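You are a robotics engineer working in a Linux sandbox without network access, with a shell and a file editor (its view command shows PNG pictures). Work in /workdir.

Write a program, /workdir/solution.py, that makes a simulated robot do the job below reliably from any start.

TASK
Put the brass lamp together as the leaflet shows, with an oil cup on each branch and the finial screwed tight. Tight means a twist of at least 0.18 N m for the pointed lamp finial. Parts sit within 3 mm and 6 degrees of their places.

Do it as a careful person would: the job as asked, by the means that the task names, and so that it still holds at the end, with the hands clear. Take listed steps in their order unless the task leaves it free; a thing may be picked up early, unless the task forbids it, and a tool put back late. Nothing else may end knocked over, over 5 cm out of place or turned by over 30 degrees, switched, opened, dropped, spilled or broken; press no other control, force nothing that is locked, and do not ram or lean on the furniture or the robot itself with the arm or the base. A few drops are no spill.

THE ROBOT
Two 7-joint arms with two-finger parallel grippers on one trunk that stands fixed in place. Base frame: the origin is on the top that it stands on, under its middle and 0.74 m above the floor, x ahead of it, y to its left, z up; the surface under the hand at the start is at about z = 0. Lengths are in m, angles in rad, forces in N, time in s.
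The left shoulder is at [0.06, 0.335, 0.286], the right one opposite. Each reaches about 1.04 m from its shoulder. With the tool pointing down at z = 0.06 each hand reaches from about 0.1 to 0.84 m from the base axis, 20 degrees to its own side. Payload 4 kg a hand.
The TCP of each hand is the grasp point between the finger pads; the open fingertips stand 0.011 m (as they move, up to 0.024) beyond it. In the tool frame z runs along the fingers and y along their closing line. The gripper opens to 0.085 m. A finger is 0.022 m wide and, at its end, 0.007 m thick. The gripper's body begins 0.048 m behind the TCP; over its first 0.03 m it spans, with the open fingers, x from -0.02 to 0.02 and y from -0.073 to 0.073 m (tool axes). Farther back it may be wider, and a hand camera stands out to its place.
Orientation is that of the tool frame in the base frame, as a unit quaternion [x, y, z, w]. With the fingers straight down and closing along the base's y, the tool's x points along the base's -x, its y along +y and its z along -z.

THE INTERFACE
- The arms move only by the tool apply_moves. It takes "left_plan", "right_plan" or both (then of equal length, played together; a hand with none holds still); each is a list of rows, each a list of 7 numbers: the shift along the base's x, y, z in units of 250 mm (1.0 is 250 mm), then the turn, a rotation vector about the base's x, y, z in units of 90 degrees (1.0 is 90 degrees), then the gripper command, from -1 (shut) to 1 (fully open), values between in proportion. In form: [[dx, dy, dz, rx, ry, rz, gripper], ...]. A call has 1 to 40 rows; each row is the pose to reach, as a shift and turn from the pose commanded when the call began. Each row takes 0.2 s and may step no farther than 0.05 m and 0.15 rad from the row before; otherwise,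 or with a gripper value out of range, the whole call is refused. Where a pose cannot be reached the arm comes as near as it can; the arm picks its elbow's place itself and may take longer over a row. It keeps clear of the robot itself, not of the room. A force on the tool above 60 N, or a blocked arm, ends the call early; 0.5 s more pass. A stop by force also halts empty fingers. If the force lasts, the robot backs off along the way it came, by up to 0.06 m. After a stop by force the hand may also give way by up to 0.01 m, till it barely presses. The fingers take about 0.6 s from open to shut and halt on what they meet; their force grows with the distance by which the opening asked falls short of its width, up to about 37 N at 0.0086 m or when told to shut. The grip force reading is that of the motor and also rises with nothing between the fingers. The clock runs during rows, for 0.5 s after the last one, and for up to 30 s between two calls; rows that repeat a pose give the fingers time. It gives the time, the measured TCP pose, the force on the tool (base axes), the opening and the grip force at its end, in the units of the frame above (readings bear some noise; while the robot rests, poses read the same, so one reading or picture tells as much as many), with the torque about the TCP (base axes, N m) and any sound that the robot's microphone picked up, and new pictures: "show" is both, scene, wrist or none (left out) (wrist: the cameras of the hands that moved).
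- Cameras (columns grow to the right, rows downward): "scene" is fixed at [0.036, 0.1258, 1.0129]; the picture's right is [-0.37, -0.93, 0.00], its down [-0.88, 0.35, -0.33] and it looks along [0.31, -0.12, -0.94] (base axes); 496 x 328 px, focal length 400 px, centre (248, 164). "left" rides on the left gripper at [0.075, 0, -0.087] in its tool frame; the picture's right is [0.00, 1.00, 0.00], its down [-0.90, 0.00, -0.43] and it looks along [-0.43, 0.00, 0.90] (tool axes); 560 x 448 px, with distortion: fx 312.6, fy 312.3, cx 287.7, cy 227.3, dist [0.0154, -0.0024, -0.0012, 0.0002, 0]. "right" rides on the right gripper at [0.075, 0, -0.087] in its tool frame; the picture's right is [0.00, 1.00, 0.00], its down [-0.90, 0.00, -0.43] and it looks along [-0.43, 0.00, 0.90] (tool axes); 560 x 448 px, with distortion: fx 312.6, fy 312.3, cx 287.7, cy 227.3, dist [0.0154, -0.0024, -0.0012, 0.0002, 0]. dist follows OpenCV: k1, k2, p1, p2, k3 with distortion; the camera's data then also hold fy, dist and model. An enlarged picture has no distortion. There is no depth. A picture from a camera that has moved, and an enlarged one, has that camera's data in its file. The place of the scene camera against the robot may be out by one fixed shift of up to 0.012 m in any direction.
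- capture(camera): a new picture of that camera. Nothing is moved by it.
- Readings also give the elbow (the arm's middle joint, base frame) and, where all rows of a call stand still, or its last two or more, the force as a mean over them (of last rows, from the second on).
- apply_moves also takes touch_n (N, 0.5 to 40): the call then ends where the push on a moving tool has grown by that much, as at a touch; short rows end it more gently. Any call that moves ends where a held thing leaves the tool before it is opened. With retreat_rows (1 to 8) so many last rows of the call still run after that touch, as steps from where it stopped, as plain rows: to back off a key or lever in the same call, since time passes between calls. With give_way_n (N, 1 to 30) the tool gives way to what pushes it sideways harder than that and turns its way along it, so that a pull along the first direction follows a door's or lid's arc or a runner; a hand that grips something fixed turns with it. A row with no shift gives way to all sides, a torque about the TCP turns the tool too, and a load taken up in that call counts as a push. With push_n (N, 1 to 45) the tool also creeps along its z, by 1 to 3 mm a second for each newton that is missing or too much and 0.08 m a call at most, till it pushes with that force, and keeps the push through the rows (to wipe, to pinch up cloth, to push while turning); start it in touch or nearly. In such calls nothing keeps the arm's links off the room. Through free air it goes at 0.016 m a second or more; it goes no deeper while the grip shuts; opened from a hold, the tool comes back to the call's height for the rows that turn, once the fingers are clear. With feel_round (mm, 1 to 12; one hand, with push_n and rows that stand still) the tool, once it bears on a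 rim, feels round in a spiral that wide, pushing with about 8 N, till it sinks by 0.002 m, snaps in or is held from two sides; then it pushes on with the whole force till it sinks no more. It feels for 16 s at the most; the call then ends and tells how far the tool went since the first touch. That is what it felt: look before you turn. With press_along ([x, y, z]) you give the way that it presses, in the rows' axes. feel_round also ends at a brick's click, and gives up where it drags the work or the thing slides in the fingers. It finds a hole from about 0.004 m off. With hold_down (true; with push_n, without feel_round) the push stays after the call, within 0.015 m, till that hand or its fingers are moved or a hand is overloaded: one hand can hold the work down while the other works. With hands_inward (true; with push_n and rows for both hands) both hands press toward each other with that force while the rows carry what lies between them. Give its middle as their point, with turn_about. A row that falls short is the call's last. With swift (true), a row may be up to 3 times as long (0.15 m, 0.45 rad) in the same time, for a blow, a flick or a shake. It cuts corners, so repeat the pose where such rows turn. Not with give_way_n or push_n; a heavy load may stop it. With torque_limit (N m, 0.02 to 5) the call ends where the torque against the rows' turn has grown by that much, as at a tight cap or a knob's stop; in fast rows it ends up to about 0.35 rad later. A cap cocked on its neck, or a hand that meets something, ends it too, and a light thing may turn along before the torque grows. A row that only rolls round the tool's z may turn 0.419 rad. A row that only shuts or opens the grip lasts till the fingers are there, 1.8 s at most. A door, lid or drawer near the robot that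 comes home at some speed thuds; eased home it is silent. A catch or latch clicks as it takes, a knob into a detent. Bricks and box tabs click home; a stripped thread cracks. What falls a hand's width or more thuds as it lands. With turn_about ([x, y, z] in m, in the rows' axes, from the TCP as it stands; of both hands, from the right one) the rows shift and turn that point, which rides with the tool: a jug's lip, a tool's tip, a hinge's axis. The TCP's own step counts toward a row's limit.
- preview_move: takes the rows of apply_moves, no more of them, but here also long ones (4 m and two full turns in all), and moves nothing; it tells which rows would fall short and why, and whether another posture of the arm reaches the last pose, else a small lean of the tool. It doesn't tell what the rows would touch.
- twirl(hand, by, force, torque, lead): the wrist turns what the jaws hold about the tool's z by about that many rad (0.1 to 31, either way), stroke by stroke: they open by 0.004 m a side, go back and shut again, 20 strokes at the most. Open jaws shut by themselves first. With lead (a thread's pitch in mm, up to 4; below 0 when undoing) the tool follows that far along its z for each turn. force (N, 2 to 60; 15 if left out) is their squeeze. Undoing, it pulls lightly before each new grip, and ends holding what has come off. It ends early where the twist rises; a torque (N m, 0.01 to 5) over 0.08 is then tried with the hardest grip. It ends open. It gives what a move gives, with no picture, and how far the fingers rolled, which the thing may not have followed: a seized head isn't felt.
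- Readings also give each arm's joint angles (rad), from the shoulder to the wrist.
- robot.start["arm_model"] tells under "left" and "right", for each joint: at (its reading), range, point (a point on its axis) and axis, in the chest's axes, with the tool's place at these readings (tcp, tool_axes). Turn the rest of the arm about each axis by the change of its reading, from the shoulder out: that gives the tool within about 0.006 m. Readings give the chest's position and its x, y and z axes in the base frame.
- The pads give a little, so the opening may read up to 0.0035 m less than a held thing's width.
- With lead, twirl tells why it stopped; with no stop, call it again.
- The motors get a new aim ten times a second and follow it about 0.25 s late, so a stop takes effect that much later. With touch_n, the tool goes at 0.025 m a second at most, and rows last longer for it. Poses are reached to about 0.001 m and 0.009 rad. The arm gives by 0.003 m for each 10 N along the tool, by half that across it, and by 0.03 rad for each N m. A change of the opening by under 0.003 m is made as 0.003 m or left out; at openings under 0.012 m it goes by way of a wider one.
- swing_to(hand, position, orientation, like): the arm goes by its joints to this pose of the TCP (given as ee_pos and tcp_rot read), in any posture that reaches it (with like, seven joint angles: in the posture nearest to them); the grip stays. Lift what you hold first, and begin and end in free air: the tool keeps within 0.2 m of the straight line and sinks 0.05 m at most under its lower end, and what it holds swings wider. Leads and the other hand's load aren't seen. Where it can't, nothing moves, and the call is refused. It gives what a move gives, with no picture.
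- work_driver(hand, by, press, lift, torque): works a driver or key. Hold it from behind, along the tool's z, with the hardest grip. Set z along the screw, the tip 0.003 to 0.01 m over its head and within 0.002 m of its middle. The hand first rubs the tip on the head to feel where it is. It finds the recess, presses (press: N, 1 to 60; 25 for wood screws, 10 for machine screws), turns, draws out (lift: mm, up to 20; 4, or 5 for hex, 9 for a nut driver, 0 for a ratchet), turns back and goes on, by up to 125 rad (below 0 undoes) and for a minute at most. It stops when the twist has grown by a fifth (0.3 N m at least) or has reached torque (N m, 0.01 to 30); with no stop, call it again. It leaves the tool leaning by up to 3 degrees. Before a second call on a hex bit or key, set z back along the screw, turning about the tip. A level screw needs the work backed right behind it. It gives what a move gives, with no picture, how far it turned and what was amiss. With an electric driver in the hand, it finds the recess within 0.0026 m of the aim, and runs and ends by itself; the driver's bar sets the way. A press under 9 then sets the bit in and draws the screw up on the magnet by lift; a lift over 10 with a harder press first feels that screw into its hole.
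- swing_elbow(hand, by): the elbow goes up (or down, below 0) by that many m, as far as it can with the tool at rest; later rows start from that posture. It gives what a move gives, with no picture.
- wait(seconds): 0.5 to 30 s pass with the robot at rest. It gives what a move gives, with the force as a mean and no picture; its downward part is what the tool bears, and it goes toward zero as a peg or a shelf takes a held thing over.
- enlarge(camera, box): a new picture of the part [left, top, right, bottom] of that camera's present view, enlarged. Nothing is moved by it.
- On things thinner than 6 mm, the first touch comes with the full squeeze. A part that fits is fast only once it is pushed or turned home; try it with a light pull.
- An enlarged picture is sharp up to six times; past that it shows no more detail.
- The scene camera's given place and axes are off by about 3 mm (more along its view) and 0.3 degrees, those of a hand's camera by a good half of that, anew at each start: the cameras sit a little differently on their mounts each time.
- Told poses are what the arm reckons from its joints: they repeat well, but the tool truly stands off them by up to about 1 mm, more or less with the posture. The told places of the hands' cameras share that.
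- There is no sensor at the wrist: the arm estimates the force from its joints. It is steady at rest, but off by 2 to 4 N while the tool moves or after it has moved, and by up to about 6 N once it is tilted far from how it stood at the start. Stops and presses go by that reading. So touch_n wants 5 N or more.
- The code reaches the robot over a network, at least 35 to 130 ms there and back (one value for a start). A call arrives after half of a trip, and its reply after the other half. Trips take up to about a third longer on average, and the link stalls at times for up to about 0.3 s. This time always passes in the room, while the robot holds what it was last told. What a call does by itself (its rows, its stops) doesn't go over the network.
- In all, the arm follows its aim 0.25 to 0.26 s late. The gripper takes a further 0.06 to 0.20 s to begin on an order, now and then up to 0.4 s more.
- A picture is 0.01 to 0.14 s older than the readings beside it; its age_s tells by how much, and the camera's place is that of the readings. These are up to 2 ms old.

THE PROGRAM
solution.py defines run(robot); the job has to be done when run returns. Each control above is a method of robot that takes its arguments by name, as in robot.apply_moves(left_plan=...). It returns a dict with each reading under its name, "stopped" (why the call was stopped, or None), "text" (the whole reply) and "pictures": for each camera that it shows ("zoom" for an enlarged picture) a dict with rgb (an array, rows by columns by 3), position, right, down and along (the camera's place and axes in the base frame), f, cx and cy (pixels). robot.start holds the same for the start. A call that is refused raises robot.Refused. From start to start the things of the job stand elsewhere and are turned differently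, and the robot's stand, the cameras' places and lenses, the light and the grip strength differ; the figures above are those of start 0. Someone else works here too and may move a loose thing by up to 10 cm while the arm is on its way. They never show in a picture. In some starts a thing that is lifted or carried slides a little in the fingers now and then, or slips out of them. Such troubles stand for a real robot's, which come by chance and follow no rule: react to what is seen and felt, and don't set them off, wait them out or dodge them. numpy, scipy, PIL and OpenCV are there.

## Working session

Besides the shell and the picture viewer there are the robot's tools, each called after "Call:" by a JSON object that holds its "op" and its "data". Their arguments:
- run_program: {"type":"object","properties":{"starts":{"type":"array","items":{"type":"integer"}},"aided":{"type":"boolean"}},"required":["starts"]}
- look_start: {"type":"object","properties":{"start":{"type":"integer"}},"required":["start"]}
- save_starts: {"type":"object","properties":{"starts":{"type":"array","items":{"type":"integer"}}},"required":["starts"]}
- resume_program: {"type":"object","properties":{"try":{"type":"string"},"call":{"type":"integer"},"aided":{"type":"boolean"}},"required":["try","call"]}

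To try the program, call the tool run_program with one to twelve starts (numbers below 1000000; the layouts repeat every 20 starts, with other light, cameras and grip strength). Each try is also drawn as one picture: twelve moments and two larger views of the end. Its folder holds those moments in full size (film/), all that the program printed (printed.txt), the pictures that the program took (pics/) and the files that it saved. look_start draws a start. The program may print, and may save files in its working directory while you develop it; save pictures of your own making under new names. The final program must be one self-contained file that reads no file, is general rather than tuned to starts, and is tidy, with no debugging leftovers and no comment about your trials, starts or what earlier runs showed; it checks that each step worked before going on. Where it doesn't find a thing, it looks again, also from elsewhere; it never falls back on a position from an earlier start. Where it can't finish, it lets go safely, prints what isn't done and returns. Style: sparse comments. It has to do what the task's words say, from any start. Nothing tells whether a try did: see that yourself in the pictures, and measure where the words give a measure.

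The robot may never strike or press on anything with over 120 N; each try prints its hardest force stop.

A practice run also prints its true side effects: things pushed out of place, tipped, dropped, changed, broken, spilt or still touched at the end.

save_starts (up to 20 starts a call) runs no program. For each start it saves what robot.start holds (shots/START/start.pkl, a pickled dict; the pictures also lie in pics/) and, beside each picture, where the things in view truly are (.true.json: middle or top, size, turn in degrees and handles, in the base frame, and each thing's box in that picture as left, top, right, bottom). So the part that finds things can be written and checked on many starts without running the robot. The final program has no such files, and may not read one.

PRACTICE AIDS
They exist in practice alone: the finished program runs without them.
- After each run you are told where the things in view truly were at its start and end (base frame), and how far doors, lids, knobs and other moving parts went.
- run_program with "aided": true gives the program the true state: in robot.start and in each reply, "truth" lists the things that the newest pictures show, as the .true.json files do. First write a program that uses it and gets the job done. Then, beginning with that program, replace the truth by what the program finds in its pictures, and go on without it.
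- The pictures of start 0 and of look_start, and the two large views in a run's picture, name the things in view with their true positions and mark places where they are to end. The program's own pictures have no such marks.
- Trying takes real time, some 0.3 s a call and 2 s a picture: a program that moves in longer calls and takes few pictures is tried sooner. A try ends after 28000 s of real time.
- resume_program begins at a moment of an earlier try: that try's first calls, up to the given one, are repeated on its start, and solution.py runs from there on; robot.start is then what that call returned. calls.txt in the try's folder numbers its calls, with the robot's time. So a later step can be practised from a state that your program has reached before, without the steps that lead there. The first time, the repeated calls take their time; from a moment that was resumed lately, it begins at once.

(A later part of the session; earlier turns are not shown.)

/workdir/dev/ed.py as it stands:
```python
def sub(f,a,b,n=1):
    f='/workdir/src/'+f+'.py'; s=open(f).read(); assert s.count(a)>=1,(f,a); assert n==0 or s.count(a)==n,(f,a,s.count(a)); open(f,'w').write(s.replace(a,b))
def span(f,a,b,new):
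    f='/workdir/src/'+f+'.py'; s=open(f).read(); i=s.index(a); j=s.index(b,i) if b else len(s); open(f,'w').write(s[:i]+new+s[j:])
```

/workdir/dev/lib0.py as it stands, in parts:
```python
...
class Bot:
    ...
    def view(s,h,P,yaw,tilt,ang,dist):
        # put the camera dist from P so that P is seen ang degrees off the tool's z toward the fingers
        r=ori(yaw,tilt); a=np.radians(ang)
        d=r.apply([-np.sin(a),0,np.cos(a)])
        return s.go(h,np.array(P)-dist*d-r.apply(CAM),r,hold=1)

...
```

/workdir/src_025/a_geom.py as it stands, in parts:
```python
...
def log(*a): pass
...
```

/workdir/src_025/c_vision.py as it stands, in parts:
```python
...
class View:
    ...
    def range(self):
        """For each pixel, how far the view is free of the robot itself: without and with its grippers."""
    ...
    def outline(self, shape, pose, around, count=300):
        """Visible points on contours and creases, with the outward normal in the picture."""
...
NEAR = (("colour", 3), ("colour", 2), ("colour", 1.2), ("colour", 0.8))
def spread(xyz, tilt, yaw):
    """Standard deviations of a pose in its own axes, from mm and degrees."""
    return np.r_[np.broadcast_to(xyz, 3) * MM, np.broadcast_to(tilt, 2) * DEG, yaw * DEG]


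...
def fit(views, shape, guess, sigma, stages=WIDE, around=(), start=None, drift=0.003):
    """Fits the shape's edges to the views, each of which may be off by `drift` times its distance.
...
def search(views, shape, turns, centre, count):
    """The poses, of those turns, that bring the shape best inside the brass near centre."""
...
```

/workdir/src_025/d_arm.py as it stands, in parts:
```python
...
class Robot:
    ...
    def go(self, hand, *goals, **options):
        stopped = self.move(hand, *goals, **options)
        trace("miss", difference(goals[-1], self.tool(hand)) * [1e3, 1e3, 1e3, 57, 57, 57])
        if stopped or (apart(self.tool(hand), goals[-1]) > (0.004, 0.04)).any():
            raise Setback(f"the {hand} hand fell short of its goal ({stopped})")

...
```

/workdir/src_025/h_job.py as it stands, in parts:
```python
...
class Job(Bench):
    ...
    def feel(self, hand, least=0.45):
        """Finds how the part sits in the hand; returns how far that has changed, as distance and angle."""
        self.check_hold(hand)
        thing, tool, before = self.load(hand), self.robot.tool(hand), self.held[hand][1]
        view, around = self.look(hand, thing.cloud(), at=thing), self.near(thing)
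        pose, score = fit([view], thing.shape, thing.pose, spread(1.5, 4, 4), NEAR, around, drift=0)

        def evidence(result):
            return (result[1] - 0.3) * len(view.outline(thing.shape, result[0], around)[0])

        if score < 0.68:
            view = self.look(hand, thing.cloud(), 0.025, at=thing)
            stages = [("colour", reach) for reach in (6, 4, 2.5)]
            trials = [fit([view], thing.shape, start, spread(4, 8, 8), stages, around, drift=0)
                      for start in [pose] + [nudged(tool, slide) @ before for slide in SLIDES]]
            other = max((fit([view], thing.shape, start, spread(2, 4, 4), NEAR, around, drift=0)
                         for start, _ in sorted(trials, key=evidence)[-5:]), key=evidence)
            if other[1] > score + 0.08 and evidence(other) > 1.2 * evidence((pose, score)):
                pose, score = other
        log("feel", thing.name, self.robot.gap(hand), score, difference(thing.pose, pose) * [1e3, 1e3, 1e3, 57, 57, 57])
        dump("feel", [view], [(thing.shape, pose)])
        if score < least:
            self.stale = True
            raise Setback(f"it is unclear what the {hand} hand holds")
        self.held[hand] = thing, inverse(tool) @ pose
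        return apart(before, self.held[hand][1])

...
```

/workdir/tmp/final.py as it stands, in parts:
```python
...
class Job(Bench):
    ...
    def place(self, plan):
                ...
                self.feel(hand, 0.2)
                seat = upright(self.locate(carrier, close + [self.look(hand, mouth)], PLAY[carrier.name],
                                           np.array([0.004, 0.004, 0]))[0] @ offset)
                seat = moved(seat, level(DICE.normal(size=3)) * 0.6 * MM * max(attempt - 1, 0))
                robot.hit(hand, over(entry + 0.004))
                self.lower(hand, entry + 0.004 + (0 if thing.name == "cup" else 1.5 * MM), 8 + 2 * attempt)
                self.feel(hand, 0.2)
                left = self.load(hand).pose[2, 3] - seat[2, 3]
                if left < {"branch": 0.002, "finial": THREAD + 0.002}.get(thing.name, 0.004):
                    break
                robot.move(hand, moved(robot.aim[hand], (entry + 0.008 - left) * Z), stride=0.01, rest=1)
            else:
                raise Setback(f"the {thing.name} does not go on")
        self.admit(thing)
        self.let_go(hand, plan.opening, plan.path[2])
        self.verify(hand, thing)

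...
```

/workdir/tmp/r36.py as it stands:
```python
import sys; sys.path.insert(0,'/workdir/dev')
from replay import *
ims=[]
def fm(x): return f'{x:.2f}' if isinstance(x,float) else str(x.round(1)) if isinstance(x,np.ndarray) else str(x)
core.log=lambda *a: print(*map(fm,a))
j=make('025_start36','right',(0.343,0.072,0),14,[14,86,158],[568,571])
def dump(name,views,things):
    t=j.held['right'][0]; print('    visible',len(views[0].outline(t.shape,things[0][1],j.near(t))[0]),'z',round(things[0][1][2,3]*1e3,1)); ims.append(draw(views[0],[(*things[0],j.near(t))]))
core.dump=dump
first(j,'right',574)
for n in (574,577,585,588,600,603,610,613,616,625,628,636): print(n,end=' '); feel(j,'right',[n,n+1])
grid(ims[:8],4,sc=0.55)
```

```bash
cd /workdir && cat dev/run.py; ls runs/023_start23; head -30 runs/023_start23/printed.txt; grep -l feel runs/*/* 2>/dev/null | head -50
```

```text
"""dev harness: logging, dumps, checkpoints"""
import sys,time,os,pickle,traceback,json
sys.path.insert(0,'/workdir/dev')
import dbg,core
from dbg import *
class Link:
    def __init__(s,l,n=0): s._l=l; s.n=n; s.start=l.start; s.Refused=l.Refused; s.clock=0; s.last=l.start; s.tr=open('trace.txt','w',buffering=1)
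    def __getattr__(s,k):
        def f(**a):
            s.n+=1; t=s.clock; h=a.get('hand') or ('left' if 'left_plan' in a else 'right')
            try: r=getattr(s._l,k)(**a)
            except s.Refused as e:
                s.n-=1; core.log('REFUSED',k,h,str(e)[:100],np.array(s.last[h+'_joint angles']),np.array(a.get('like',[0])),np.array(s.last[core.OTHER[h]+'_joint angles'])); raise
            s.clock=r.get('clock',s.clock)
            if 'clock' in r:
                s.last=r
                print(s.n,k,h,f'{s.clock-t:.1f}s',fmt(np.array(r[h+'_ee_pos'])),fmt(np.array(r[h+'_joint angles'])),'F',fmt(np.array(r[h+'_ft_force'])),'gap',r[h+'_finger_gap'],'dq '+fmt(np.abs(np.array(a['like'])-r[h+'_joint angles']).max()) if 'like' in a else {x:y for x,y in a.items() if 'plan' not in x},file=s.tr)
                if 'ound' in r['text']: core.log('SOUND',[x for x in r['text'].splitlines() if 'ound' in x])
            if r.get('stopped'): core.log('STOP',k,r['stopped'])
            return r
        return f
def fmt(x):
    if isinstance(x,(float,np.floating)): return f'{x:.4g}'
    if isinstance(x,np.ndarray): return np.array2string(x,precision=3 if abs(x).max()<1 else 2,suppress_small=True,max_line_width=300)
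    if isinstance(x,tuple): return '('+' '.join(map(fmt,x))+')'
    return str(x)
def setup(link,n=0,pics=True):
    L=Link(link,n); f=open('log.txt','w',buffering=1); t0=time.time()
    core.log=lambda *a: print(f'[{L.n} {L.clock:.0f}s {time.time()-t0:.0f}r]',*map(fmt,a),file=f)
    core.trace=lambda *a: print('     ',*map(fmt,a),file=L.tr)
    os.makedirs('d',exist_ok=True)
    def dump(name,views,*rest):
        if name=='survey':
            al=views+[v for z in rest[1] for v in z]; cs=[v.cache for v in al]
            for v in al: v.cache={}
            pickle.dump((views,*rest),open(f'survey{L.n}.pkl','wb'))
            for v,c in zip(al,cs): v.cache=c
        elif pics:
            try: cv2.imwrite(f'd/{L.n:04d}_{name}.jpg',np.hstack([cv2.resize(draw(v,[tuple(t) for t in rest[0]],f'{L.n} {name}'),(560,448)) for v in views]))
            except Exception as e: core.log('dump failed',e)
    core.dump=dump
    return L
def save(job,tag):
    l=job.robot.link; job.robot.link=None
    pickle.dump((l.n,job),open(f'state_{tag}.pkl','wb')); job.robot.link=l; core.log('STATE',tag,l.n)
def restore(link,path):
    n,job=pickle.load(open(path,'rb')); job.robot.link=setup(link,n)
    for t in job.trays+job.lamp+job.loose+[t for t,_ in job.held.values()]: t.shape=SHAPES[t.name]
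    if not hasattr(job.robot,'aim'): job.robot.aim={h:job.robot.tool(h) for h in HANDS}; job.stale=False; job.surveys=1; job.parked=set()
    return job
def loop(job,until=lambda: False,most=6):
    k=len(job.lamp)
    while job.missing() and not until():
        try:
            job.advance(); save(job,job.robot.link.n)
            if len(job.lamp)>k: job.setbacks=0; k=len(job.lamp)
        except Setback as e:
            core.log('SETBACK',e,' < '.join(f'{x.name}:{x.lineno}' for x in traceback.extract_tb(e.__traceback__)[::-1])); job.setbacks+=1
            if job.setbacks>=most: raise
def guard(f):
    try: f()
    except Exception: e=sys.exc_info()[1]; core.log('EXC',repr(e),' < '.join(f'{x.name}:{x.lineno}' for x in traceback.extract_tb(e.__traceback__)[::-1])); print(repr(e)[:200])
def full(link):
    L=setup(link); lg=core.log
    def log(*a):
        if a[0]=='SETBACK': a=(*a,' < '.join(f'{x.name}:{x.lineno}' for x in traceback.extract_tb(a[1].__traceback__)[::-1]))
        lg(*a)
    core.log=log
    adv=core.Job.advance
    def advance(job):
        try: adv(job)
        finally: save(job,L.n)
    core.Job.advance=advance
    guard(lambda: core.run(L)); lg('END cpu',time.process_time())
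calls.txt
d
film
film.png
log.txt
pics
printed.txt
solution.py
state_1011.pkl
state_1014.pkl
state_1017.pkl
state_1110.pkl
state_1129.pkl
state_1152.pkl
state_1181.pkl
state_1198.pkl
state_1228.pkl
state_125.pkl
state_1257.pkl
state_1272.pkl
state_140.pkl
state_168.pkl
state_181.pkl
state_207.pkl
state_222.pkl
state_249.pkl
state_263.pkl
state_392.pkl
state_406.pkl
state_438.pkl
state_453.pkl
state_482.pkl
state_498.pkl
state_524.pkl
state_552.pkl
state_569.pkl
state_594.pkl
state_626.pkl
state_639.pkl
state_667.pkl
state_682.pkl
state_708.pkl
state_721.pkl
state_750.pkl
state_765.pkl
state_864.pkl
state_880.pkl
state_906.pkl
state_925.pkl
state_952.pkl
state_973.pkl
state_999.pkl
survey1110.pkl
survey125.pkl
survey392.pkl
survey864.pkl
trace.txt
The lamp is together and the finial is tight.
runs/010_start0/log.txt
runs/011_start0/log.txt
runs/013_start0/log.txt
runs/015_start1/log.txt
runs/015_start2/log.txt
runs/021_start3/log.txt
runs/021_start3/survey2053.pkl
runs/021_start4/log.txt
runs/021_start5/log.txt
runs/021_start6/log.txt
runs/021_start6/survey130.pkl
runs/021_start6/survey1725.pkl
runs/021_start6/survey564.pkl
runs/021_start7/log.txt
runs/021_start8/log.txt
runs/021_start8/survey402.pkl
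runs/022_start10/log.txt
runs/022_start11/log.txt
runs/022_start12/log.txt
runs/022_start12/state_1006.pkl
runs/022_start12/state_1022.pkl
runs/022_start12/state_1033.pkl
runs/022_start12/state_1046.pkl
runs/022_start12/state_1074.pkl
runs/022_start12/state_1105.pkl
runs/022_start12/state_1122.pkl
runs/022_start12/state_129.pkl
runs/022_start12/state_146.pkl
runs/022_start12/state_171.pkl
runs/022_start12/state_186.pkl
runs/022_start12/state_212.pkl
runs/022_start12/state_226.pkl
runs/022_start12/state_256.pkl
runs/022_start12/state_272.pkl
runs/022_start12/state_300.pkl
runs/022_start12/state_317.pkl
runs/022_start12/state_343.pkl
runs/022_start12/state_359.pkl
runs/022_start12/state_388.pkl
runs/022_start12/state_420.pkl
runs/022_start12/state_440.pkl
runs/022_start12/state_469.pkl
runs/022_start12/state_498.pkl
runs/022_start12/state_516.pkl
runs/022_start12/state_542.pkl
runs/022_start12/state_554.pkl
runs/022_start12/state_581.pkl
runs/022_start12/state_594.pkl
runs/022_start12/state_623.pkl
runs/022_start12/state_638.pkl
```

```bash
cd /workdir && python - <<'E'
import glob,re,numpy as np
S={}
for f in sorted(glob.glob('runs/02[1-3]_*/log.txt')):
    L=open(f).read().splitlines()
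    for i,l in enumerate(L):
        m=re.search(r'\] feel (.*?) ([\d.e-]+) ([\d.e-]+) \[(.*)\]',l)
        if not m: continue
        d=np.array(m[4].split(),float); S.setdefault(m[1],[]).append(float(m[3]))
        if np.linalg.norm(d[:3])>3.5 or np.linalg.norm(d[3:5])>7 or float(m[3])<0.5: print(f.split('/')[1][2:],l[:l.index(' ')],m[1],m[3],d.round(0),'|',L[i-1].split('] ')[1][:14],'|',L[i+1].split('] ')[1][:40] if i+1<len(L) else '')
for k,v in S.items(): print(k,len(v),np.percentile(v,[0,2,10,50,90]).round(2))
E
```

```text
1_start3 [569 branch 0.3045 [ 0. -1. -0. -1. -0.  0.] | down 2.537 [   | STATE 570 570
1_start4 [259 branch 0.371 [-0. -0.  0. -1. -0.  0.] | down 2.574 [ - | STATE 260 260
1_start4 [518 branch 0.6852 [  8.  -0.  -6.  -1. -24.  -1.] | down 2.647 [ - | held at [  8.03  -0.02  -4.7   -1.09 -24
1_start4 [663 branch 0.4944 [-0. -0.  0.  0.  0.  0.] | feel branch 0. | locate hub 0.9013 [-0.14 -0.18 -1.19 -0.
1_start4 [671 branch 0.405 [-10.  -0.  14.   2.  33.   3.] | down 2.514 [   | STATE 672 672
1_start5 [397 branch 0.4709 [ 0.  0.  0. -1.  0. -0.] | feel branch 0. | locate hub 0.9014 [-0.029 -0.135  0.007 
1_start5 [405 branch 0.2459 [-0.  0. -0. -1. -1. -0.] | down 2.517 [   | STATE 406 406
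1_start5 [704 branch 0.533 [ 23.   2.   1.   1. -31.  -1.] | down 3.678 [ 0 | held at [ 21.63   1.8    3.28   0.43 -30
1_start5 [707 branch 0.5732 [-2. -1.  4.  2. -2.  1.] | held at [ 21.6 | STATE 708 708
1_start5 [879 branch 0.3118 [-0. -0.  0.  1.  0. -0.] | down 3.358 [ - | STATE 880 880
1_start7 [243 branch 0.3208 [-0. -0.  0. -1.  0. -0.] | down 2.963 [   | STATE 244 244
1_start7 [420 branch 0.4539 [-1. -0.  1.  0.  0.  0.] | feel branch 0. | locate hub 0.8533 [-0.477 -0.296  0.037 
1_start7 [429 branch 0.346 [ 0. -1.  0. -2.  0.  0.] | down 22.58 [-0 | STATE 430 430
1_start7 [753 branch 0.2623 [ 0. -0. -0.  1. -0.  1.] | down 2.028 [ - | STATE 754 754
1_start7 [1155 branch 0.3499 [ 0. -1.  0. -3.  0. -0.] | down 2.697 [   | STATE 1156 1156
1_start8 [256 branch 0.388 [ 0. -0.  0.  1.  0.  1.] | down 3 [ -0.24 | STATE 257 257
2_start10 [336 branch 0.6351 [ 18.   0.   5.   3. -28.   5.] | down 2.693 [ - | held at [ 17.13   0.38   6.1    3.3  -27
2_start12 [567 cup 0.8711 [-3.  1.  3.  2.  1. -0.] | feel cup 0.040 | locate branch 0.8367 [-0.154  0.199 -0.1
2_start13 [393 branch 0.68 [-6.  0. -4. -2. 14.  1.] | down 2.652 [   | held at [-6.45  0.5  -2.4  -1.96 14.04  
2_start14 [150 thick stem 0.7502 [-1. -0. -5. -0.  1. -0.] | locate foot 0. | STATE 151 151
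2_start14 [729 branch 0.739 [-0.  1.  3. -2.  4. -1.] | grip 0.022 0.0 | STATE 729 729
2_start15 [320 thick stem 0.7833 [ 21.  -1.   4.  -2. -21.  -0.] | grip 0.0317 0. | STATE 320 320
2_start16 [201 hub 0.8207 [ 0. -1. -4.  0. -0.  2.] | locate foot 0. | feel hub 0.058 0.851 [ 0.015 -0.092  0.0
2_start9 [196 hub 0.8195 [ 1.  0. -6.  1. -3.  1.] | locate foot 0. | STATE 197 197
2_start9 [967 cup 0.8413 [ 2.  0.  4.  2. -2. -0.] | locate branch  | STATE 968 968
3_start19 [555 branch 0.4519 [ 2.  6.  1.  2.  5. -2.] | grip 0.0156 0. | STATE 555 555
3_start19 [559 branch 0.699 [-4. -1.  3. -3.  4. -7.] | rest branch Fa | rested [ 1.38 -1.79  6.71  0.15  0.07  0
3_start28 [564 branch 0.6354 [  3. -18.   1.  -2.   1.  15.] | grip 0.0061 0. | STATE 564 564
3_start28 [634 branch 0.5728 [  2. -16.  -0.   1.  -0.  14.] | grip 0.0061 0. | STATE 634 634
thick stem 90 [0.71 0.74 0.77 0.82 0.87]
hub 89 [0.68 0.75 0.8  0.85 0.88]
branch 602 [0.25 0.47 0.64 0.72 0.78]
cup 365 [0.75 0.8  0.83 0.88 0.93]
slim stem 72 [0.75 0.76 0.79 0.86 0.9 ]
bowl 75 [0.71 0.75 0.76 0.8  0.84]
finial 111 [0.66 0.69 0.72 0.77 0.82]
```

```bash
cd /workdir && python - <<'E'
import cv2,numpy as np,glob
ims=[]
for r,ns in (('021_start4',(518,671)),('021_start5',(704,)),('022_start10',(336,)),('022_start13',(393,)),('021_start7',(429,))):
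    for n in ns:
        f=f'runs/{r}/d/{n:04d}_feel.jpg'; im=cv2.imread(f); print(f,None if im is None else im.shape)
        if im is not None: ims.append(im[:,:560])
while len(ims)%3: ims.append(ims[0]*0)
cv2.imwrite('tmp/a.png',np.vstack([np.hstack(ims[i:i+3]) for i in range(0,len(ims),3)]))
E
for x in 021_start4:518 022_start10:336 022_start13:393 021_start5:704; do r=${x%:*}; n=${x#*:}; echo == $r; grep -B7 -A8 "^\[$n .*feel" runs/$r/log.txt | cut -c1-170; done
```

```text
runs/021_start4/d/0518_feel.jpg (448, 560, 3)
runs/021_start4/d/0671_feel.jpg (448, 560, 3)
runs/021_start5/d/0704_feel.jpg (448, 560, 3)
runs/022_start10/d/0336_feel.jpg (448, 560, 3)
runs/022_start13/d/0393_feel.jpg (448, 560, 3)
runs/021_start7/d/0429_feel.jpg (448, 560, 3)
== 021_start4
[499 582s 531r] place branch right 0.737 0.0239 20.22 [ 0.28  0.27 -0.    1.73 -0.3   1.35  2.22]
[507 588s 537r] lamp 0.7137 [ 0.477 -0.243  0.336  0.145  0.015 -0.153]
[507 588s 537r] locate hub 0.9034 [ 0.038  0.05  -0.504 -0.103 -0.024  0.068]
[510 590s 540r] feel branch 0.0099 0.6543 [-0.149  0.021  0.404 -0.927  0.207 -0.742]
[513 592s 543r] feel branch 0.0099 0.6561 [-0.069  0.04   0.03   0.238 -0.198  0.503]
[514 592s 544r] locate hub 0.9072 [-0.11  0.02 -1.08 -0.11 -0.02  0.06]
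[516 596s 547r] down 2.647 [ -0.13   0.33 -22.45] [-0.1 -1.3  7.6]
[518 596s 548r] feel branch 0.0099 0.6852 [  8.34  -0.13  -5.8   -0.9  -24.46  -0.68]
[518 596s 548r] held at [  8.03  -0.02  -4.7   -1.09 -24.43  -0.59]
[527 604s 555r] lamp 0.7157 [-0.001  0.264  0.236 -0.036 -0.028 -0.04 ]
[527 604s 555r] locate branch 0.6715 [-0.45  0.    1.21 -1.1   0.32  0.59]
[527 604s 555r] placed branch 0.6715 [-0.15 -0.19  1.18] 2.161
[527 604s 555r] STATE 527 527
[527 604s 563r] option relay left 6.42
[527 604s 568r] option relay left 6.06
[527 604s 569r] pick branch left 3.56 0.02 (0.006 1 False) False 6.353 [0.2   0.011 0.011] 86.26 [ 0.87  0.46 -0.43  1.86  0.15  0.96  1.56]
== 022_start10
[324 426s 451r] lamp 0.702 [ 0.172  0.21   0.274 -0.037  0.016 -0.094]
[324 426s 452r] locate hub 0.8662 [-0.099 -0.045 -0.124  0.054  0.043  0.2  ]
[327 428s 457r] feel branch 0.01 0.6236 [-0.38 -0.26  0.38  1.08  0.08  0.42]
[330 430s 462r] feel branch 0.01 0.6525 [ 0.089  0.008 -0.006  0.15   0.204 -0.031]
[331 430s 463r] locate hub 0.864 [ 0.281 -0.197 -0.702  0.082  0.068  0.2  ]
[334 435s 466r] STOP apply_moves stopped in row 2 (left hand): the force on the tool changed by as much as was asked; the commanded pose now lies on the row's line, as fa
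[334 435s 466r] down 2.693 [ -0.38   0.17 -22.41] [-0.2 -0.2 -0.3]
[336 435s 470r] feel branch 0.01 0.6351 [ 17.51   0.2    4.86   3.16 -27.94   4.53]
[336 435s 470r] held at [ 17.13   0.38   6.1    3.3  -27.57   4.63]
[339 438s 475r] feel branch 0.01 0.6099 [-0.47  0.22  0.03 -2.4   0.72 -1.67]
[340 441s 477r] STATE 340 340
[340 441s 477r] SETBACK the branch has slid in the fingers place:1696 < deliver:1779 < advance:1796 < advance:71 < assemble:1816
[340 441s 480r] rest branch False 2.401 [ 0.166 -0.015  0.018]
[346 453s 489r] STOP apply_moves stopped in row 2 (left hand): the force on the tool changed by as much as was asked; the commanded pose now lies on the row's line, as fa
[346 453s 489r] rested [  0.41   0.1  -10.54  -0.     0.     0.01] [ 0.3  0.9 -0.3]
[349 457s 491r] STATE 349 349
== 022_start13
[381 451s 520r] lamp 0.6853 [-0.175 -0.647 -0.359 -0.039 -0.117 -0.193]
[381 451s 521r] locate hub 0.8887 [-0.057  0.045 -0.679  0.071  0.092  0.033]
[383 453s 522r] feel branch 0.0099 0.7027 [ 0.134  0.108 -0.015 -0.363  0.128 -0.137]
[385 454s 524r] feel branch 0.0099 0.7503 [-0.248 -0.033  0.153  0.199 -0.022  0.106]
[386 454s 525r] locate hub 0.8854 [ 0.11 -0.17 -1.1   0.14  0.02  0.08]
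[391 460s 528r] STOP apply_moves stopped in row 2 (right hand): the force on the tool changed by as much as was asked; the commanded pose now lies on the row's line, as f
[391 460s 528r] down 2.652 [  0.32   0.11 -22.45] [ 0.1 -0.6 -0.8]
[393 460s 530r] feel branch 0.0099 0.68 [-6.1   0.46 -3.64 -1.78 13.88  0.94]
[393 460s 530r] held at [-6.45  0.5  -2.4  -1.96 14.04  0.92]
[402 468s 535r] lamp 0.6577 [0.307 0.063 0.438 0.067 0.086 0.149]
[402 468s 535r] locate branch 0.755 [-0.001  0.104  0.231 -0.113  0.394 -0.739]
[402 468s 535r] placed branch 0.755 [ 0.487  0.063 -0.03 ] 1.993
[402 468s 535r] STATE 402 402
[402 468s 543r] option relay left 6.488
[402 468s 543r] option relay right 6.14
[402 468s 543r] pick branch right 3.64 0.02 (0.006 1 False) False 8.358 [0.241 0.066 0.013] 83.24 [ 1.05  0.42 -0.    1.87 -0.09  0.98 -1.12]
== 021_start5
[689 867s 722r] locate hub 0.8933 [-0.044  0.056 -0.65  -0.075 -0.158 -0.325]
[692 869s 724r] feel branch 0.0101 0.6684 [-0.31 -0.06 -0.01  0.1   3.13  0.02]
[695 871s 728r] feel branch 0.0101 0.564 [-0.78 -0.24  1.13 -0.78  0.4   0.25]
[696 871s 729r] locate hub 0.8749 [ 0.27  0.21 -1.26 -0.07 -0.13 -0.34]
[701 878s 733r] STOP apply_moves stopped in row 2 (left hand): the force on the tool changed by as much as was asked; the commanded pose now lies on the row's line, as fa
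[701 878s 733r] down 3.778 [ -0.54  -0.08 -21.32] [0.6 0.3 0.8]
[702 879s 734r] down 3.678 [ 0.1  0.  -0.1] [-0.4  1.4  6.6]
[704 879s 735r] feel branch 0.0101 0.533 [ 22.54   1.99   1.16   0.58 -30.6   -1.14]
[704 879s 735r] held at [ 21.63   1.8    3.28   0.43 -30.48  -0.95]
[707 881s 739r] feel branch 0.0101 0.5732 [-1.9  -1.13  3.5   2.42 -1.79  0.88]
[708 883s 741r] STATE 708 708
[708 883s 741r] SETBACK the branch has slid in the fingers place:1647 < deliver:1730 < advance:1747 < advance:71 < assemble:1767
[708 883s 742r] rest branch False 2.224 [ 0.385 -0.159  0.022]
[712 891s 747r] STOP apply_moves stopped in row 2 (left hand): the force on the tool changed by as much as was asked; the commanded pose now lies on the row's line, as fa
[712 891s 747r] rested [ 0.37  0.08 -9.15  0.    0.    0.34] [1.2 0.  0.5]
[715 895s 749r] STATE 715 715
```

View /workdir/tmp/a.png

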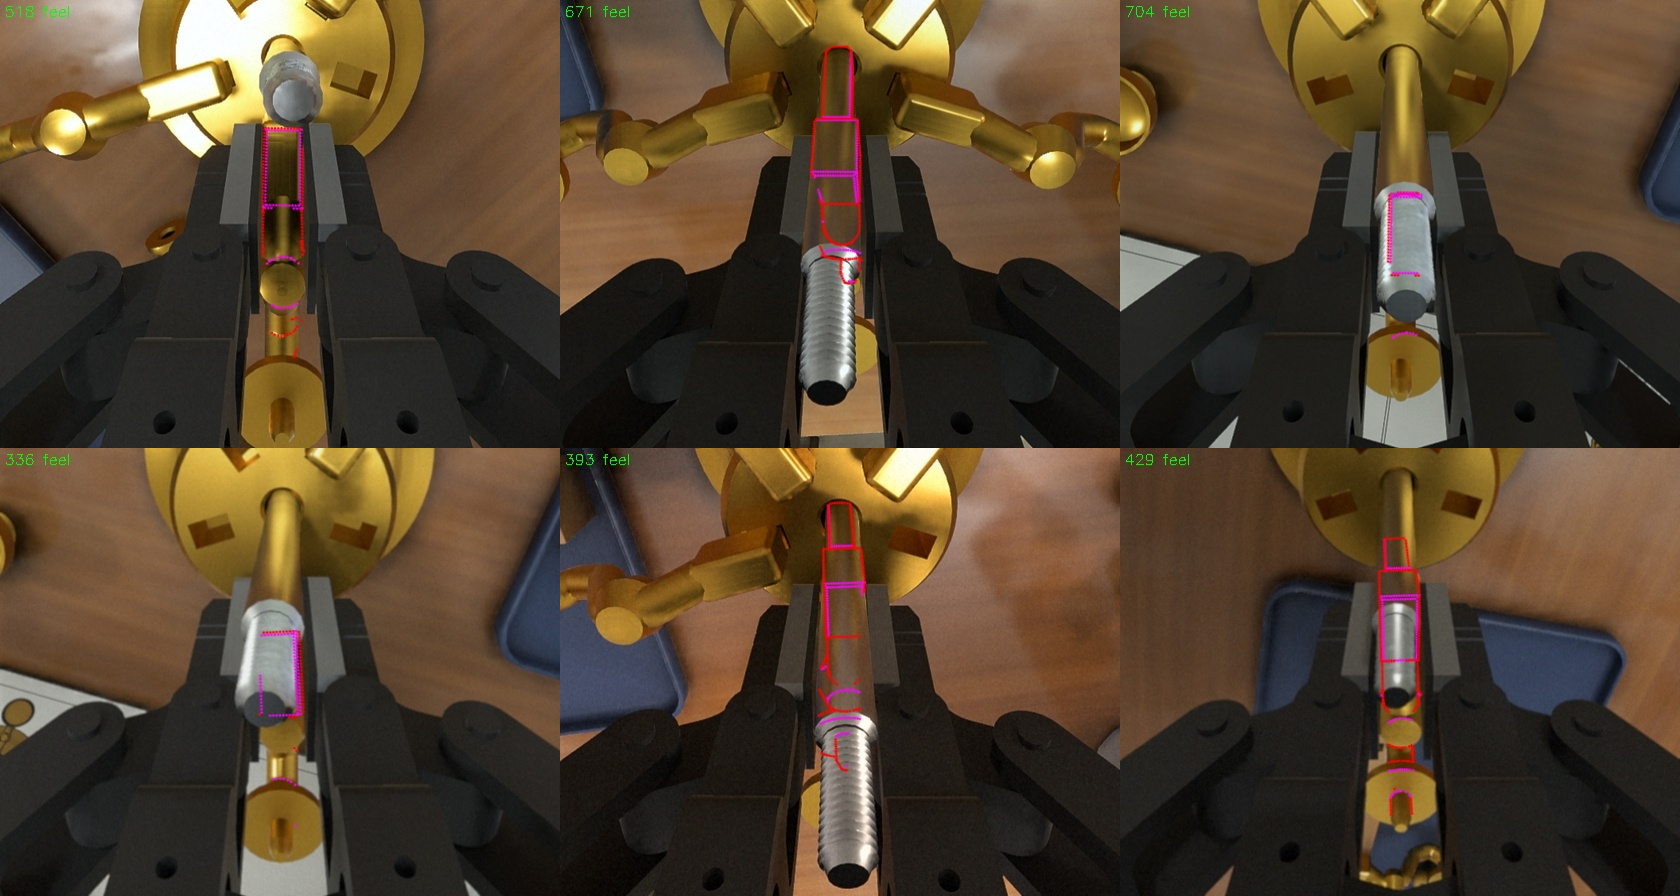

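```bash
cd /workdir && cp -r src src_025b && grep -n "def apart" -A4 src/a_geom.py && python - <<'E'
import sys; sys.path.insert(0,'dev')
from ed import *
sub('h_job','''        pose, score = fit([view], thing.shape, thing.pose, spread(1.5, 4, 4), NEAR, around, drift=0)

''','''        seen, whole = (len(view.outline(thing.shape, thing.pose, others)[0]) for others in (around, ()))
        log("clear", seen, whole)
        if seen < 0.3 * whole:   # the lamp hides it
            return np.zeros(2)
        pose, score = fit([view], thing.shape, thing.pose, spread(1.5, 4, 4), NEAR, around, drift=0)

''')
sub('h_job','        if score < 0.68:\n','        if score < 0.68 and seen > 0.7 * whole:\n')
sub('d_arm','''fell short of its goal ({stopped})")''','''fell short of its goal" + f" ({stopped})" * bool(stopped))''')
E
./build.sh; python tmp/r36.py
```

```text
82:def apart(A, B):
83-    """Distance and angle between two poses."""
84-    return np.linalg.norm(difference(A, B).reshape(2, 3), axis=1)
85-
86-
calibrate left 0.81 [ 0.8  0.2 -2.6 -1.4 -0.3 -2.7]
calibrate right 0.83 [-0.4 -0.4  1.4  1.1  0.5  4.6]
lamp 0.69 [-0.3 -0.3  0.7 -0.1 -0.   1.2]
first 0.66 [ 4.93  0.53 29.4 ] ypr [ 179.7    0.3 -179.2]
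574 clear 247 247
feel branch 0.01 0.66 [ 0.1 -0.  -0.1  0.  -0.   0. ]
    visible 240 z 243.4
577 clear 138 241
feel branch 0.01 0.64 [-0.   0.   0.  -0.8 -0.  -0.3]
    visible 138 z 140.2
585 clear 10 243
588 clear 87 213
feel branch 0.01 0.70 [-0.1  0.4  0.1  0.4  0.  -0.3]
    visible 91 z 135.8
600 clear 247 247
feel branch 0.01 0.68 [ 0.1 -0.4 -0.1  0.5  0.   0.7]
    visible 243 z 240.3
603 clear 129 240
feel branch 0.01 0.71 [-0.1  0.1  0.1 -0.3 -0.  -0.3]
    visible 136 z 138.0
610 clear 83 250
feel branch 0.01 0.62 [ 0.1  0.  -0.1 -0.6 -0.  -0.2]
    visible 79 z 133.0
613 clear 112 244
feel branch 0.01 0.63 [-0.3 -0.2  0.3 -0.1  0.1  0.3]
    visible 114 z 138.4
616 clear 145 251
feel branch 0.01 0.63 [ 0.1 -0.2 -0.1  0.3  0.   0.1]
    visible 127 z 137.8
625 clear 2 231
628 clear 3 200
636 clear 186 186
feel branch 0.01 0.69 [-0.4  0.4 -0.2 -0.5  2.9 -0.1]
    visible 214 z 121.7
```

```bash
cd /workdir && python - <<'E'
import glob,re,numpy as np
R=[]
for f in sorted(glob.glob('runs/02[2-3]_*/log.txt')):
    L=open(f).read().splitlines(); name=None
    for i,l in enumerate(L):
        m=re.search(r'\] place (.*?) (left|right)',l)
        if m: name=m[1]
        m=re.search(r'\] held at \[(.*)\]',l)
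        if m and name=='branch':
            d=np.array(m[1].split(),float); dn=[float(re.search(r'down (\S+)',x)[1]) for x in L[i-4:i] if '] down' in x]
            R.append((d[2],dn[-1]-1.5,f.split('/')[1],l[:6]))
R.sort(key=lambda r:r[1])
a=np.array([r[:2] for r in R]); print(len(a)); print(np.percentile(a,[0,5,25,50,75,90,95,100],axis=0).round(2).T)
for r in R[-10:]: print(r)
E
```

```text
85
[[-2.4  -0.39  0.07  0.61  1.17  1.46  1.64  6.1 ]
 [-0.93 -0.55 -0.03  0.54  1.08  1.31  1.47  1.71]]
(np.float64(1.28), 1.2999999999999998, '023_start17', '[245 2')
(np.float64(1.48), 1.3090000000000002, '022_start10', '[516 6')
(np.float64(1.36), 1.374, '023_start19', '[285 3')
(np.float64(1.28), 1.3929999999999998, '022_start14', '[373 4')
(np.float64(1.44), 1.424, '023_start18', '[336 4')
(np.float64(1.62), 1.476, '022_start12', '[247 2')
(np.float64(1.68), 1.491, '023_start17', '[290 3')
(np.float64(1.48), 1.536, '022_start10', '[592 7')
(np.float64(1.64), 1.5910000000000002, '023_start23', '[473 5')
(np.float64(1.89), 1.7109999999999999, '023_start28', '[412 5')
```

```bash
cd /workdir && python - <<'E'
import sys; sys.path.insert(0,'dev')
from ed import *
sub('h_job','{"branch": 0.002, "finial"','{"branch": 0.0025, "finial"')
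E
./build.sh; python dev/final.py tmp/solution_026.py; diff solution.py tmp/solution_026.py; cat src/e_scene.py
```

```text
unused arg plan_picking _ 1497
1921 lines
717c717
<             raise Setback(f"the {hand} hand fell short of its goal ({stopped})")
---
>             raise Setback(f"the {hand} hand fell short of its goal" + f" ({stopped})" * bool(stopped))
1606a1607,1609
>         seen, whole = (len(view.outline(thing.shape, thing.pose, others)[0]) for others in (around, ()))
>         if seen < 0.3 * whole:   # the lamp hides it
>             return np.zeros(2)
1612c1615
<         if score < 0.68:
---
>         if score < 0.68 and seen > 0.7 * whole:
1757c1760
<                 if left < {"branch": 0.002, "finial": THREAD + 0.002}.get(thing.name, 0.004):
---
>                 if left < {"branch": 0.0025, "finial": THREAD + 0.002}.get(thing.name, 0.004):

# ---------------------------------------------------------------- finding things

HEADROOM = 0.27   # nothing on the table stands higher
ASIDE = 0.66      # farther to the side, the table is not searched
SURE, DOUBTFUL = 0.5, 0.22   # scores with which a part is recognised
CELL = 0.004


def plane(xs, ys):
    return combinations(xs, ys, [0]).reshape(len(xs), len(ys), 3)


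GROUND = plane(np.arange(-0.04, 0.62, CELL), np.arange(-0.8, 0.8, CELL))


def ground_map(views, images, height):
    """Mean over the views of each cell at that height, and how many views see the cell."""
    values, seen = zip(*(view.values(image, GROUND.reshape(-1, 3) + height * Z) for view, image in zip(views, images)))
    seen = seen & ~np.isnan(values)
    count = seen.sum(0).reshape(GROUND.shape[:2])
    return np.where(seen, values, 0).sum(0).reshape(count.shape) / np.maximum(count, 1), count


def blueness(view):
    return np.log((view.rgb[..., 2] + 8.0) / (view.rgb[..., 0] + 8.0))


def showing(views, point, count):
    """The views that show the point best."""
    around = point + 0.025 * np.r_[np.eye(3), -np.eye(3)]
    rated = [(view.values(view.rgb, around)[1].mean() ** 3 * view.f / np.linalg.norm(point - view.camera[:3, 3]) ** 2,
              view) for view in views]
    rated.sort(key=lambda pair: -pair[0])
    return [view for rate, view in rated[:count] if rate > 0.1 * rated[0][0]]


def find_trays(views):
    blue = ground_map(views, [np.clip(blueness(view) * 3 + 0.3, -1, 1) for view in views], 0.01)[0].astype(np.float32)
    window = plane(*[np.arange(-55, 56) * CELL] * 2)
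    trays = []
    for name in ("parts tray", "branch tray"):
        best, half = (-np.inf, None), SHAPES[name].points.max(0)
        for yaw in np.arange(0, 360, 4) * DEG:
            x, y, _ = carry(spin(Z, -yaw), window).transpose(2, 0, 1)
            beyond = np.maximum(np.abs(x) - half[0], np.abs(y) - half[1])
            rack = (np.abs(x - 0.031) < 0.015) & (np.abs(y) < 0.122) & (name == "branch tray")
            pattern = np.where(rack | (beyond > 0), -1, 1) * (beyond < 0.02)
            match = cv2.filter2D(blue, -1, pattern.astype(np.float32), borderType=cv2.BORDER_CONSTANT)
            if match.max() > best[0]:
                best = match.max(), shift(*GROUND.reshape(-1, 3)[match.argmax()]) @ spin(Z, yaw)
        pose, score = fit(showing(views, best[1][:3, 3], 5), SHAPES[name], best[1], spread([5, 5, 0.1], 0.05, 3),
                          [("colour", reach) for reach in (12, 8, 5, 4)])
        if score > 0.25:
            trays.append(Thing(name, pose))
            blue[cKDTree(trays[-1].cloud()).query(GROUND, distance_upper_bound=0.015)[0] < 1] = -1
    return trays


def find_leaflet(views, foot, insist):
    """Points on the leaflet, which leans back from a pale edge; without it, all behind the lamp counts as taken."""
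    pale = ground_map(views, [blueness(view) > -0.33 for view in views], 0.003)[0] > 0.7
    blue = ground_map(views, [blueness(view) > 0.2 for view in views], 0.003)[0] > 0.3
    pale &= ~ndimage.binary_dilation(blue, iterations=3) & (GROUND[..., 0] > foot[0] + 0.07)
    pale = ndimage.binary_opening(pale, np.ones((2, 15)))
    edge = GROUND[pale.argmax(0), np.arange(pale.shape[1])]
    edge = edge[pale.any(0) & (edge[:, 0] > foot[0] + 0.085)]
    if len(edge) < 50:
        if insist:
            raise Setback("the leaflet is not to be seen")
        edge = foot * [1, 1, 0] + combinations([2 * DISC[0]], np.arange(-0.3, 0.3, CELL), [0])
    return (edge[::2, None] + np.outer(np.arange(0, 0.27, 0.008), [np.tan(35 * DEG), 0, 1])).reshape(-1, 3)


def turns(yaws, pitches, rolls=(0,)):
    angles = combinations(yaws, pitches, rolls) * DEG
    return spin(Z, angles[:, 0]) @ spin(Y, angles[:, 1]) @ spin(X, angles[:, 2])


def guesses(views, name, centre, fallen):
    """(name, pose, spread) from which to fit a part near centre: as it is usually found, or else fallen."""
    shape, found, sought = SHAPES[name], [], []
    if name == "branch":
        pitches = (-60, -45, 45, 60) if fallen else range(-30, 31, 15)
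        sought = [(turns(range(0, 360, 12), pitches, range(-180, 180, 20)), 6)]
    elif fallen:
        found = [(shift(*centre[:2], TRAY_FLOOR / 2 + 2 * shape.middle[2]) @ spin(X, np.pi), spread([6, 6, 2], 2, 10))]
        sought = [(turns(range(0, 360, 15), range(0, 181, 15)), 3)]
    else:
        found = [(shift(*centre[:2], TRAY_FLOOR / 2) @ spin(Z, yaw * DEG), spread([6, 6, 2], 0.7, 10))
                 for yaw in (range(0, 72, 12) if name == "hub" else [0])]
    if name != "branch" and fallen != (name == "finial"):
        sought.append((turns(range(0, 360, 10), [LYING[name]]), 4))
    for table, count in sought:
        found += [(pose, spread(6, 10, 10)) for pose in search(views, shape, table, centre, count)]
    return [(name, *guess) for guess in found]


def recognise(views, candidates, around):
    """The part, from these guesses, that best explains the brass in the views, and its score."""
    trials = []
    for name, guess, sigma in candidates:
        pose, score = fit(views, SHAPES[name], guess, sigma, WIDE[:3], around)
        trials.append((score * likeness(views, SHAPES[name], pose, around), name, guess, sigma, pose))
    trials.sort(key=lambda trial: -trial[0])
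    best = None, 0.0
    for rough, name, guess, sigma, pose in trials[:8]:
        if rough > 0.5 * trials[0][0]:
            pose, score = fit(views, SHAPES[name], guess, sigma, WIDE[2:], around, pose)
            lowest = carry(pose, SHAPES[name].points)[:, 2].min()
            score *= likeness(views, SHAPES[name], pose, around) * (-0.004 < lowest < 0.04)
            if score > best[1]:
                best = Thing(name, pose), score
    return best


def brass_cells(views, apart_from=()):
    """For each cell of the ground: whether all views agree on brass above it, and at what height."""
    heights = np.arange(0.006, 0.06, 0.006)
    images = [np.where(ndimage.binary_dilation(view.cover(apart_from), iterations=2), np.nan, view.brass())
              for view in views]
    layers = [ground_map(views, images, height) for height in heights]
    agreed = np.array([np.maximum(mean - 0.6, 0) * (count >= 2) for mean, count in layers])
    return agreed.any(0), np.tensordot(heights, agreed, 1) / np.maximum(agreed.sum(0), 1e-9)


def find_lamp(views, parts):
    """The lamp as built so far, wherever its foot now stands."""
    thickness = ndimage.distance_transform_edt(ndimage.binary_closing(brass_cells(views)[0], iterations=2)) * CELL
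    before, centres = parts[0].pose, []
    while thickness.max() > 0.04:
        centres.append(GROUND.reshape(-1, 3)[thickness.argmax()])
        thickness[np.linalg.norm(GROUND - centres[-1], axis=2) < 0.06] = 0
    shape, best = joined(parts, before), (None, 0.25)
    for centre in centres + [before[:3, 3]] * (len(parts) > 1):
        near = showing(views, centre + 0.03 * Z, 4)
        foot = fit(near, SHAPES["foot"], shift(*centre[:2]), spread([8, 8, 0.3], 0.2, 1), COARSE, drift=0.001)[0]
        yaws = spin(Z, heading(before) + np.arange(0, 360 if len(parts) > 3 else 1, 8) * DEG)
        poses = shift(*foot[:3, 3]) @ yaws
        guess = poses[np.argmax([likeness(near, shape, pose) + 0.03 * (k == 0) for k, pose in enumerate(poses)])]
        pose, score = fit(near, shape, guess, spread([3, 3, 0.3], 0.2, 4), COARSE[1:])
        log("find lamp", centre, score, likeness(near, shape, pose), difference(before, pose) * [1e3, 1e3, 1e3, 57, 57, 57])
        best = likeliest([best, (pose, score * likeness(near, shape, pose))])
    if best[0] is None:
        raise Setback("the lamp's foot is not to be seen")
    return [Thing(part.name, best[0] @ inverse(before) @ part.pose) for part in parts]


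def stood(thing):
    """Turns the model of a part that is alike at both ends so that its z does not point down."""
    if thing.name in ("thick stem", "slim stem", "hub") and thing.pose[2, 2] < 0:
        thing.pose = thing.pose @ shift(z=2 * thing.shape.middle[2]) @ spin(X, np.pi)
    return thing


def find_clumps(views, lamp, wall):
    """Points on each patch of brass beside the lamp, the largest first."""
    cells, height = brass_cells(views, lamp)
    taken = cKDTree(np.r_[wall, lamp[0].cloud()][:, :2])
    cells[cells] = (taken.query(GROUND[cells][:, :2])[0] > 0.006) & (np.abs(GROUND[cells][:, 1]) < ASIDE + 0.04)
    labels, count = ndimage.label(ndimage.binary_dilation(cells))
    clumps = [(GROUND + height[..., None] * Z)[cells & (labels == k + 1)] for k in range(count)]
    return sorted((clump for clump in clumps if 8 <= len(clump) < 700), key=len, reverse=True)


def touches(clump, thing):
    return cKDTree(thing.cloud()[:, :2]).query(clump[:, :2])[0] < 0.01


def name_clump(views, clump, names, around, earlier):
    """The part that best explains the clump, and its score. What lay there earlier is tried first."""
    def attempts():
        yield [(thing.name, thing.pose, spread(4, 4, 4)) for thing in earlier if touches(clump, thing).mean() > 0.3]
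        along = (clump - clump.mean(0)) @ np.linalg.svd(clump - clump.mean(0), full_matrices=False)[2][:2].T
        halves = [clump[side * along[:, k] >= 0] for k in (0, 1) for side in (1, -1) if len(clump) > 90]
        for piece, fallen in [(clump, False), (clump, True), *((half, False) for half in halves)]:
            yield [guess for name in names for guess in guesses(views, name, piece.mean(0), fallen)]

    best = None, 0.0
    for candidates in attempts():
        best = likeliest([best, recognise(views, candidates, around)])
        if best[1] > SURE:
            break
    log("clump", len(clump), clump.mean(0), best[0] and best[0].name, best[1])
    return best


def name_clumps(clumps, zooms, names, known, earlier):
    """The parts in the clumps, each of which is shown by some views; the surest first."""
    found = []
    for clump, views in zip(clumps, zooms):
        for attempt in range(4):
            for thing, _ in found:
                clump = clump[~touches(clump, thing)]
            if len(clump) < (20 if attempt else 8) or not views:
                break
            around = [thing for thing in known + [thing for thing, _ in found]
                      if np.linalg.norm(thing.middle() - clump.mean(0)) < thing.shape.radius + 0.1]
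            thing, score = name_clump(views, clump, names, around, earlier)
            if score < DOUBTFUL or any(np.linalg.norm(thing.middle() - other.middle()) < 0.005 for other, _ in found):
                break
            found.append((thing, score))
            if not touches(clump, thing).any():
                break
    return [stood(thing) for thing, _ in sorted(found, key=lambda pair: -pair[1])]
```

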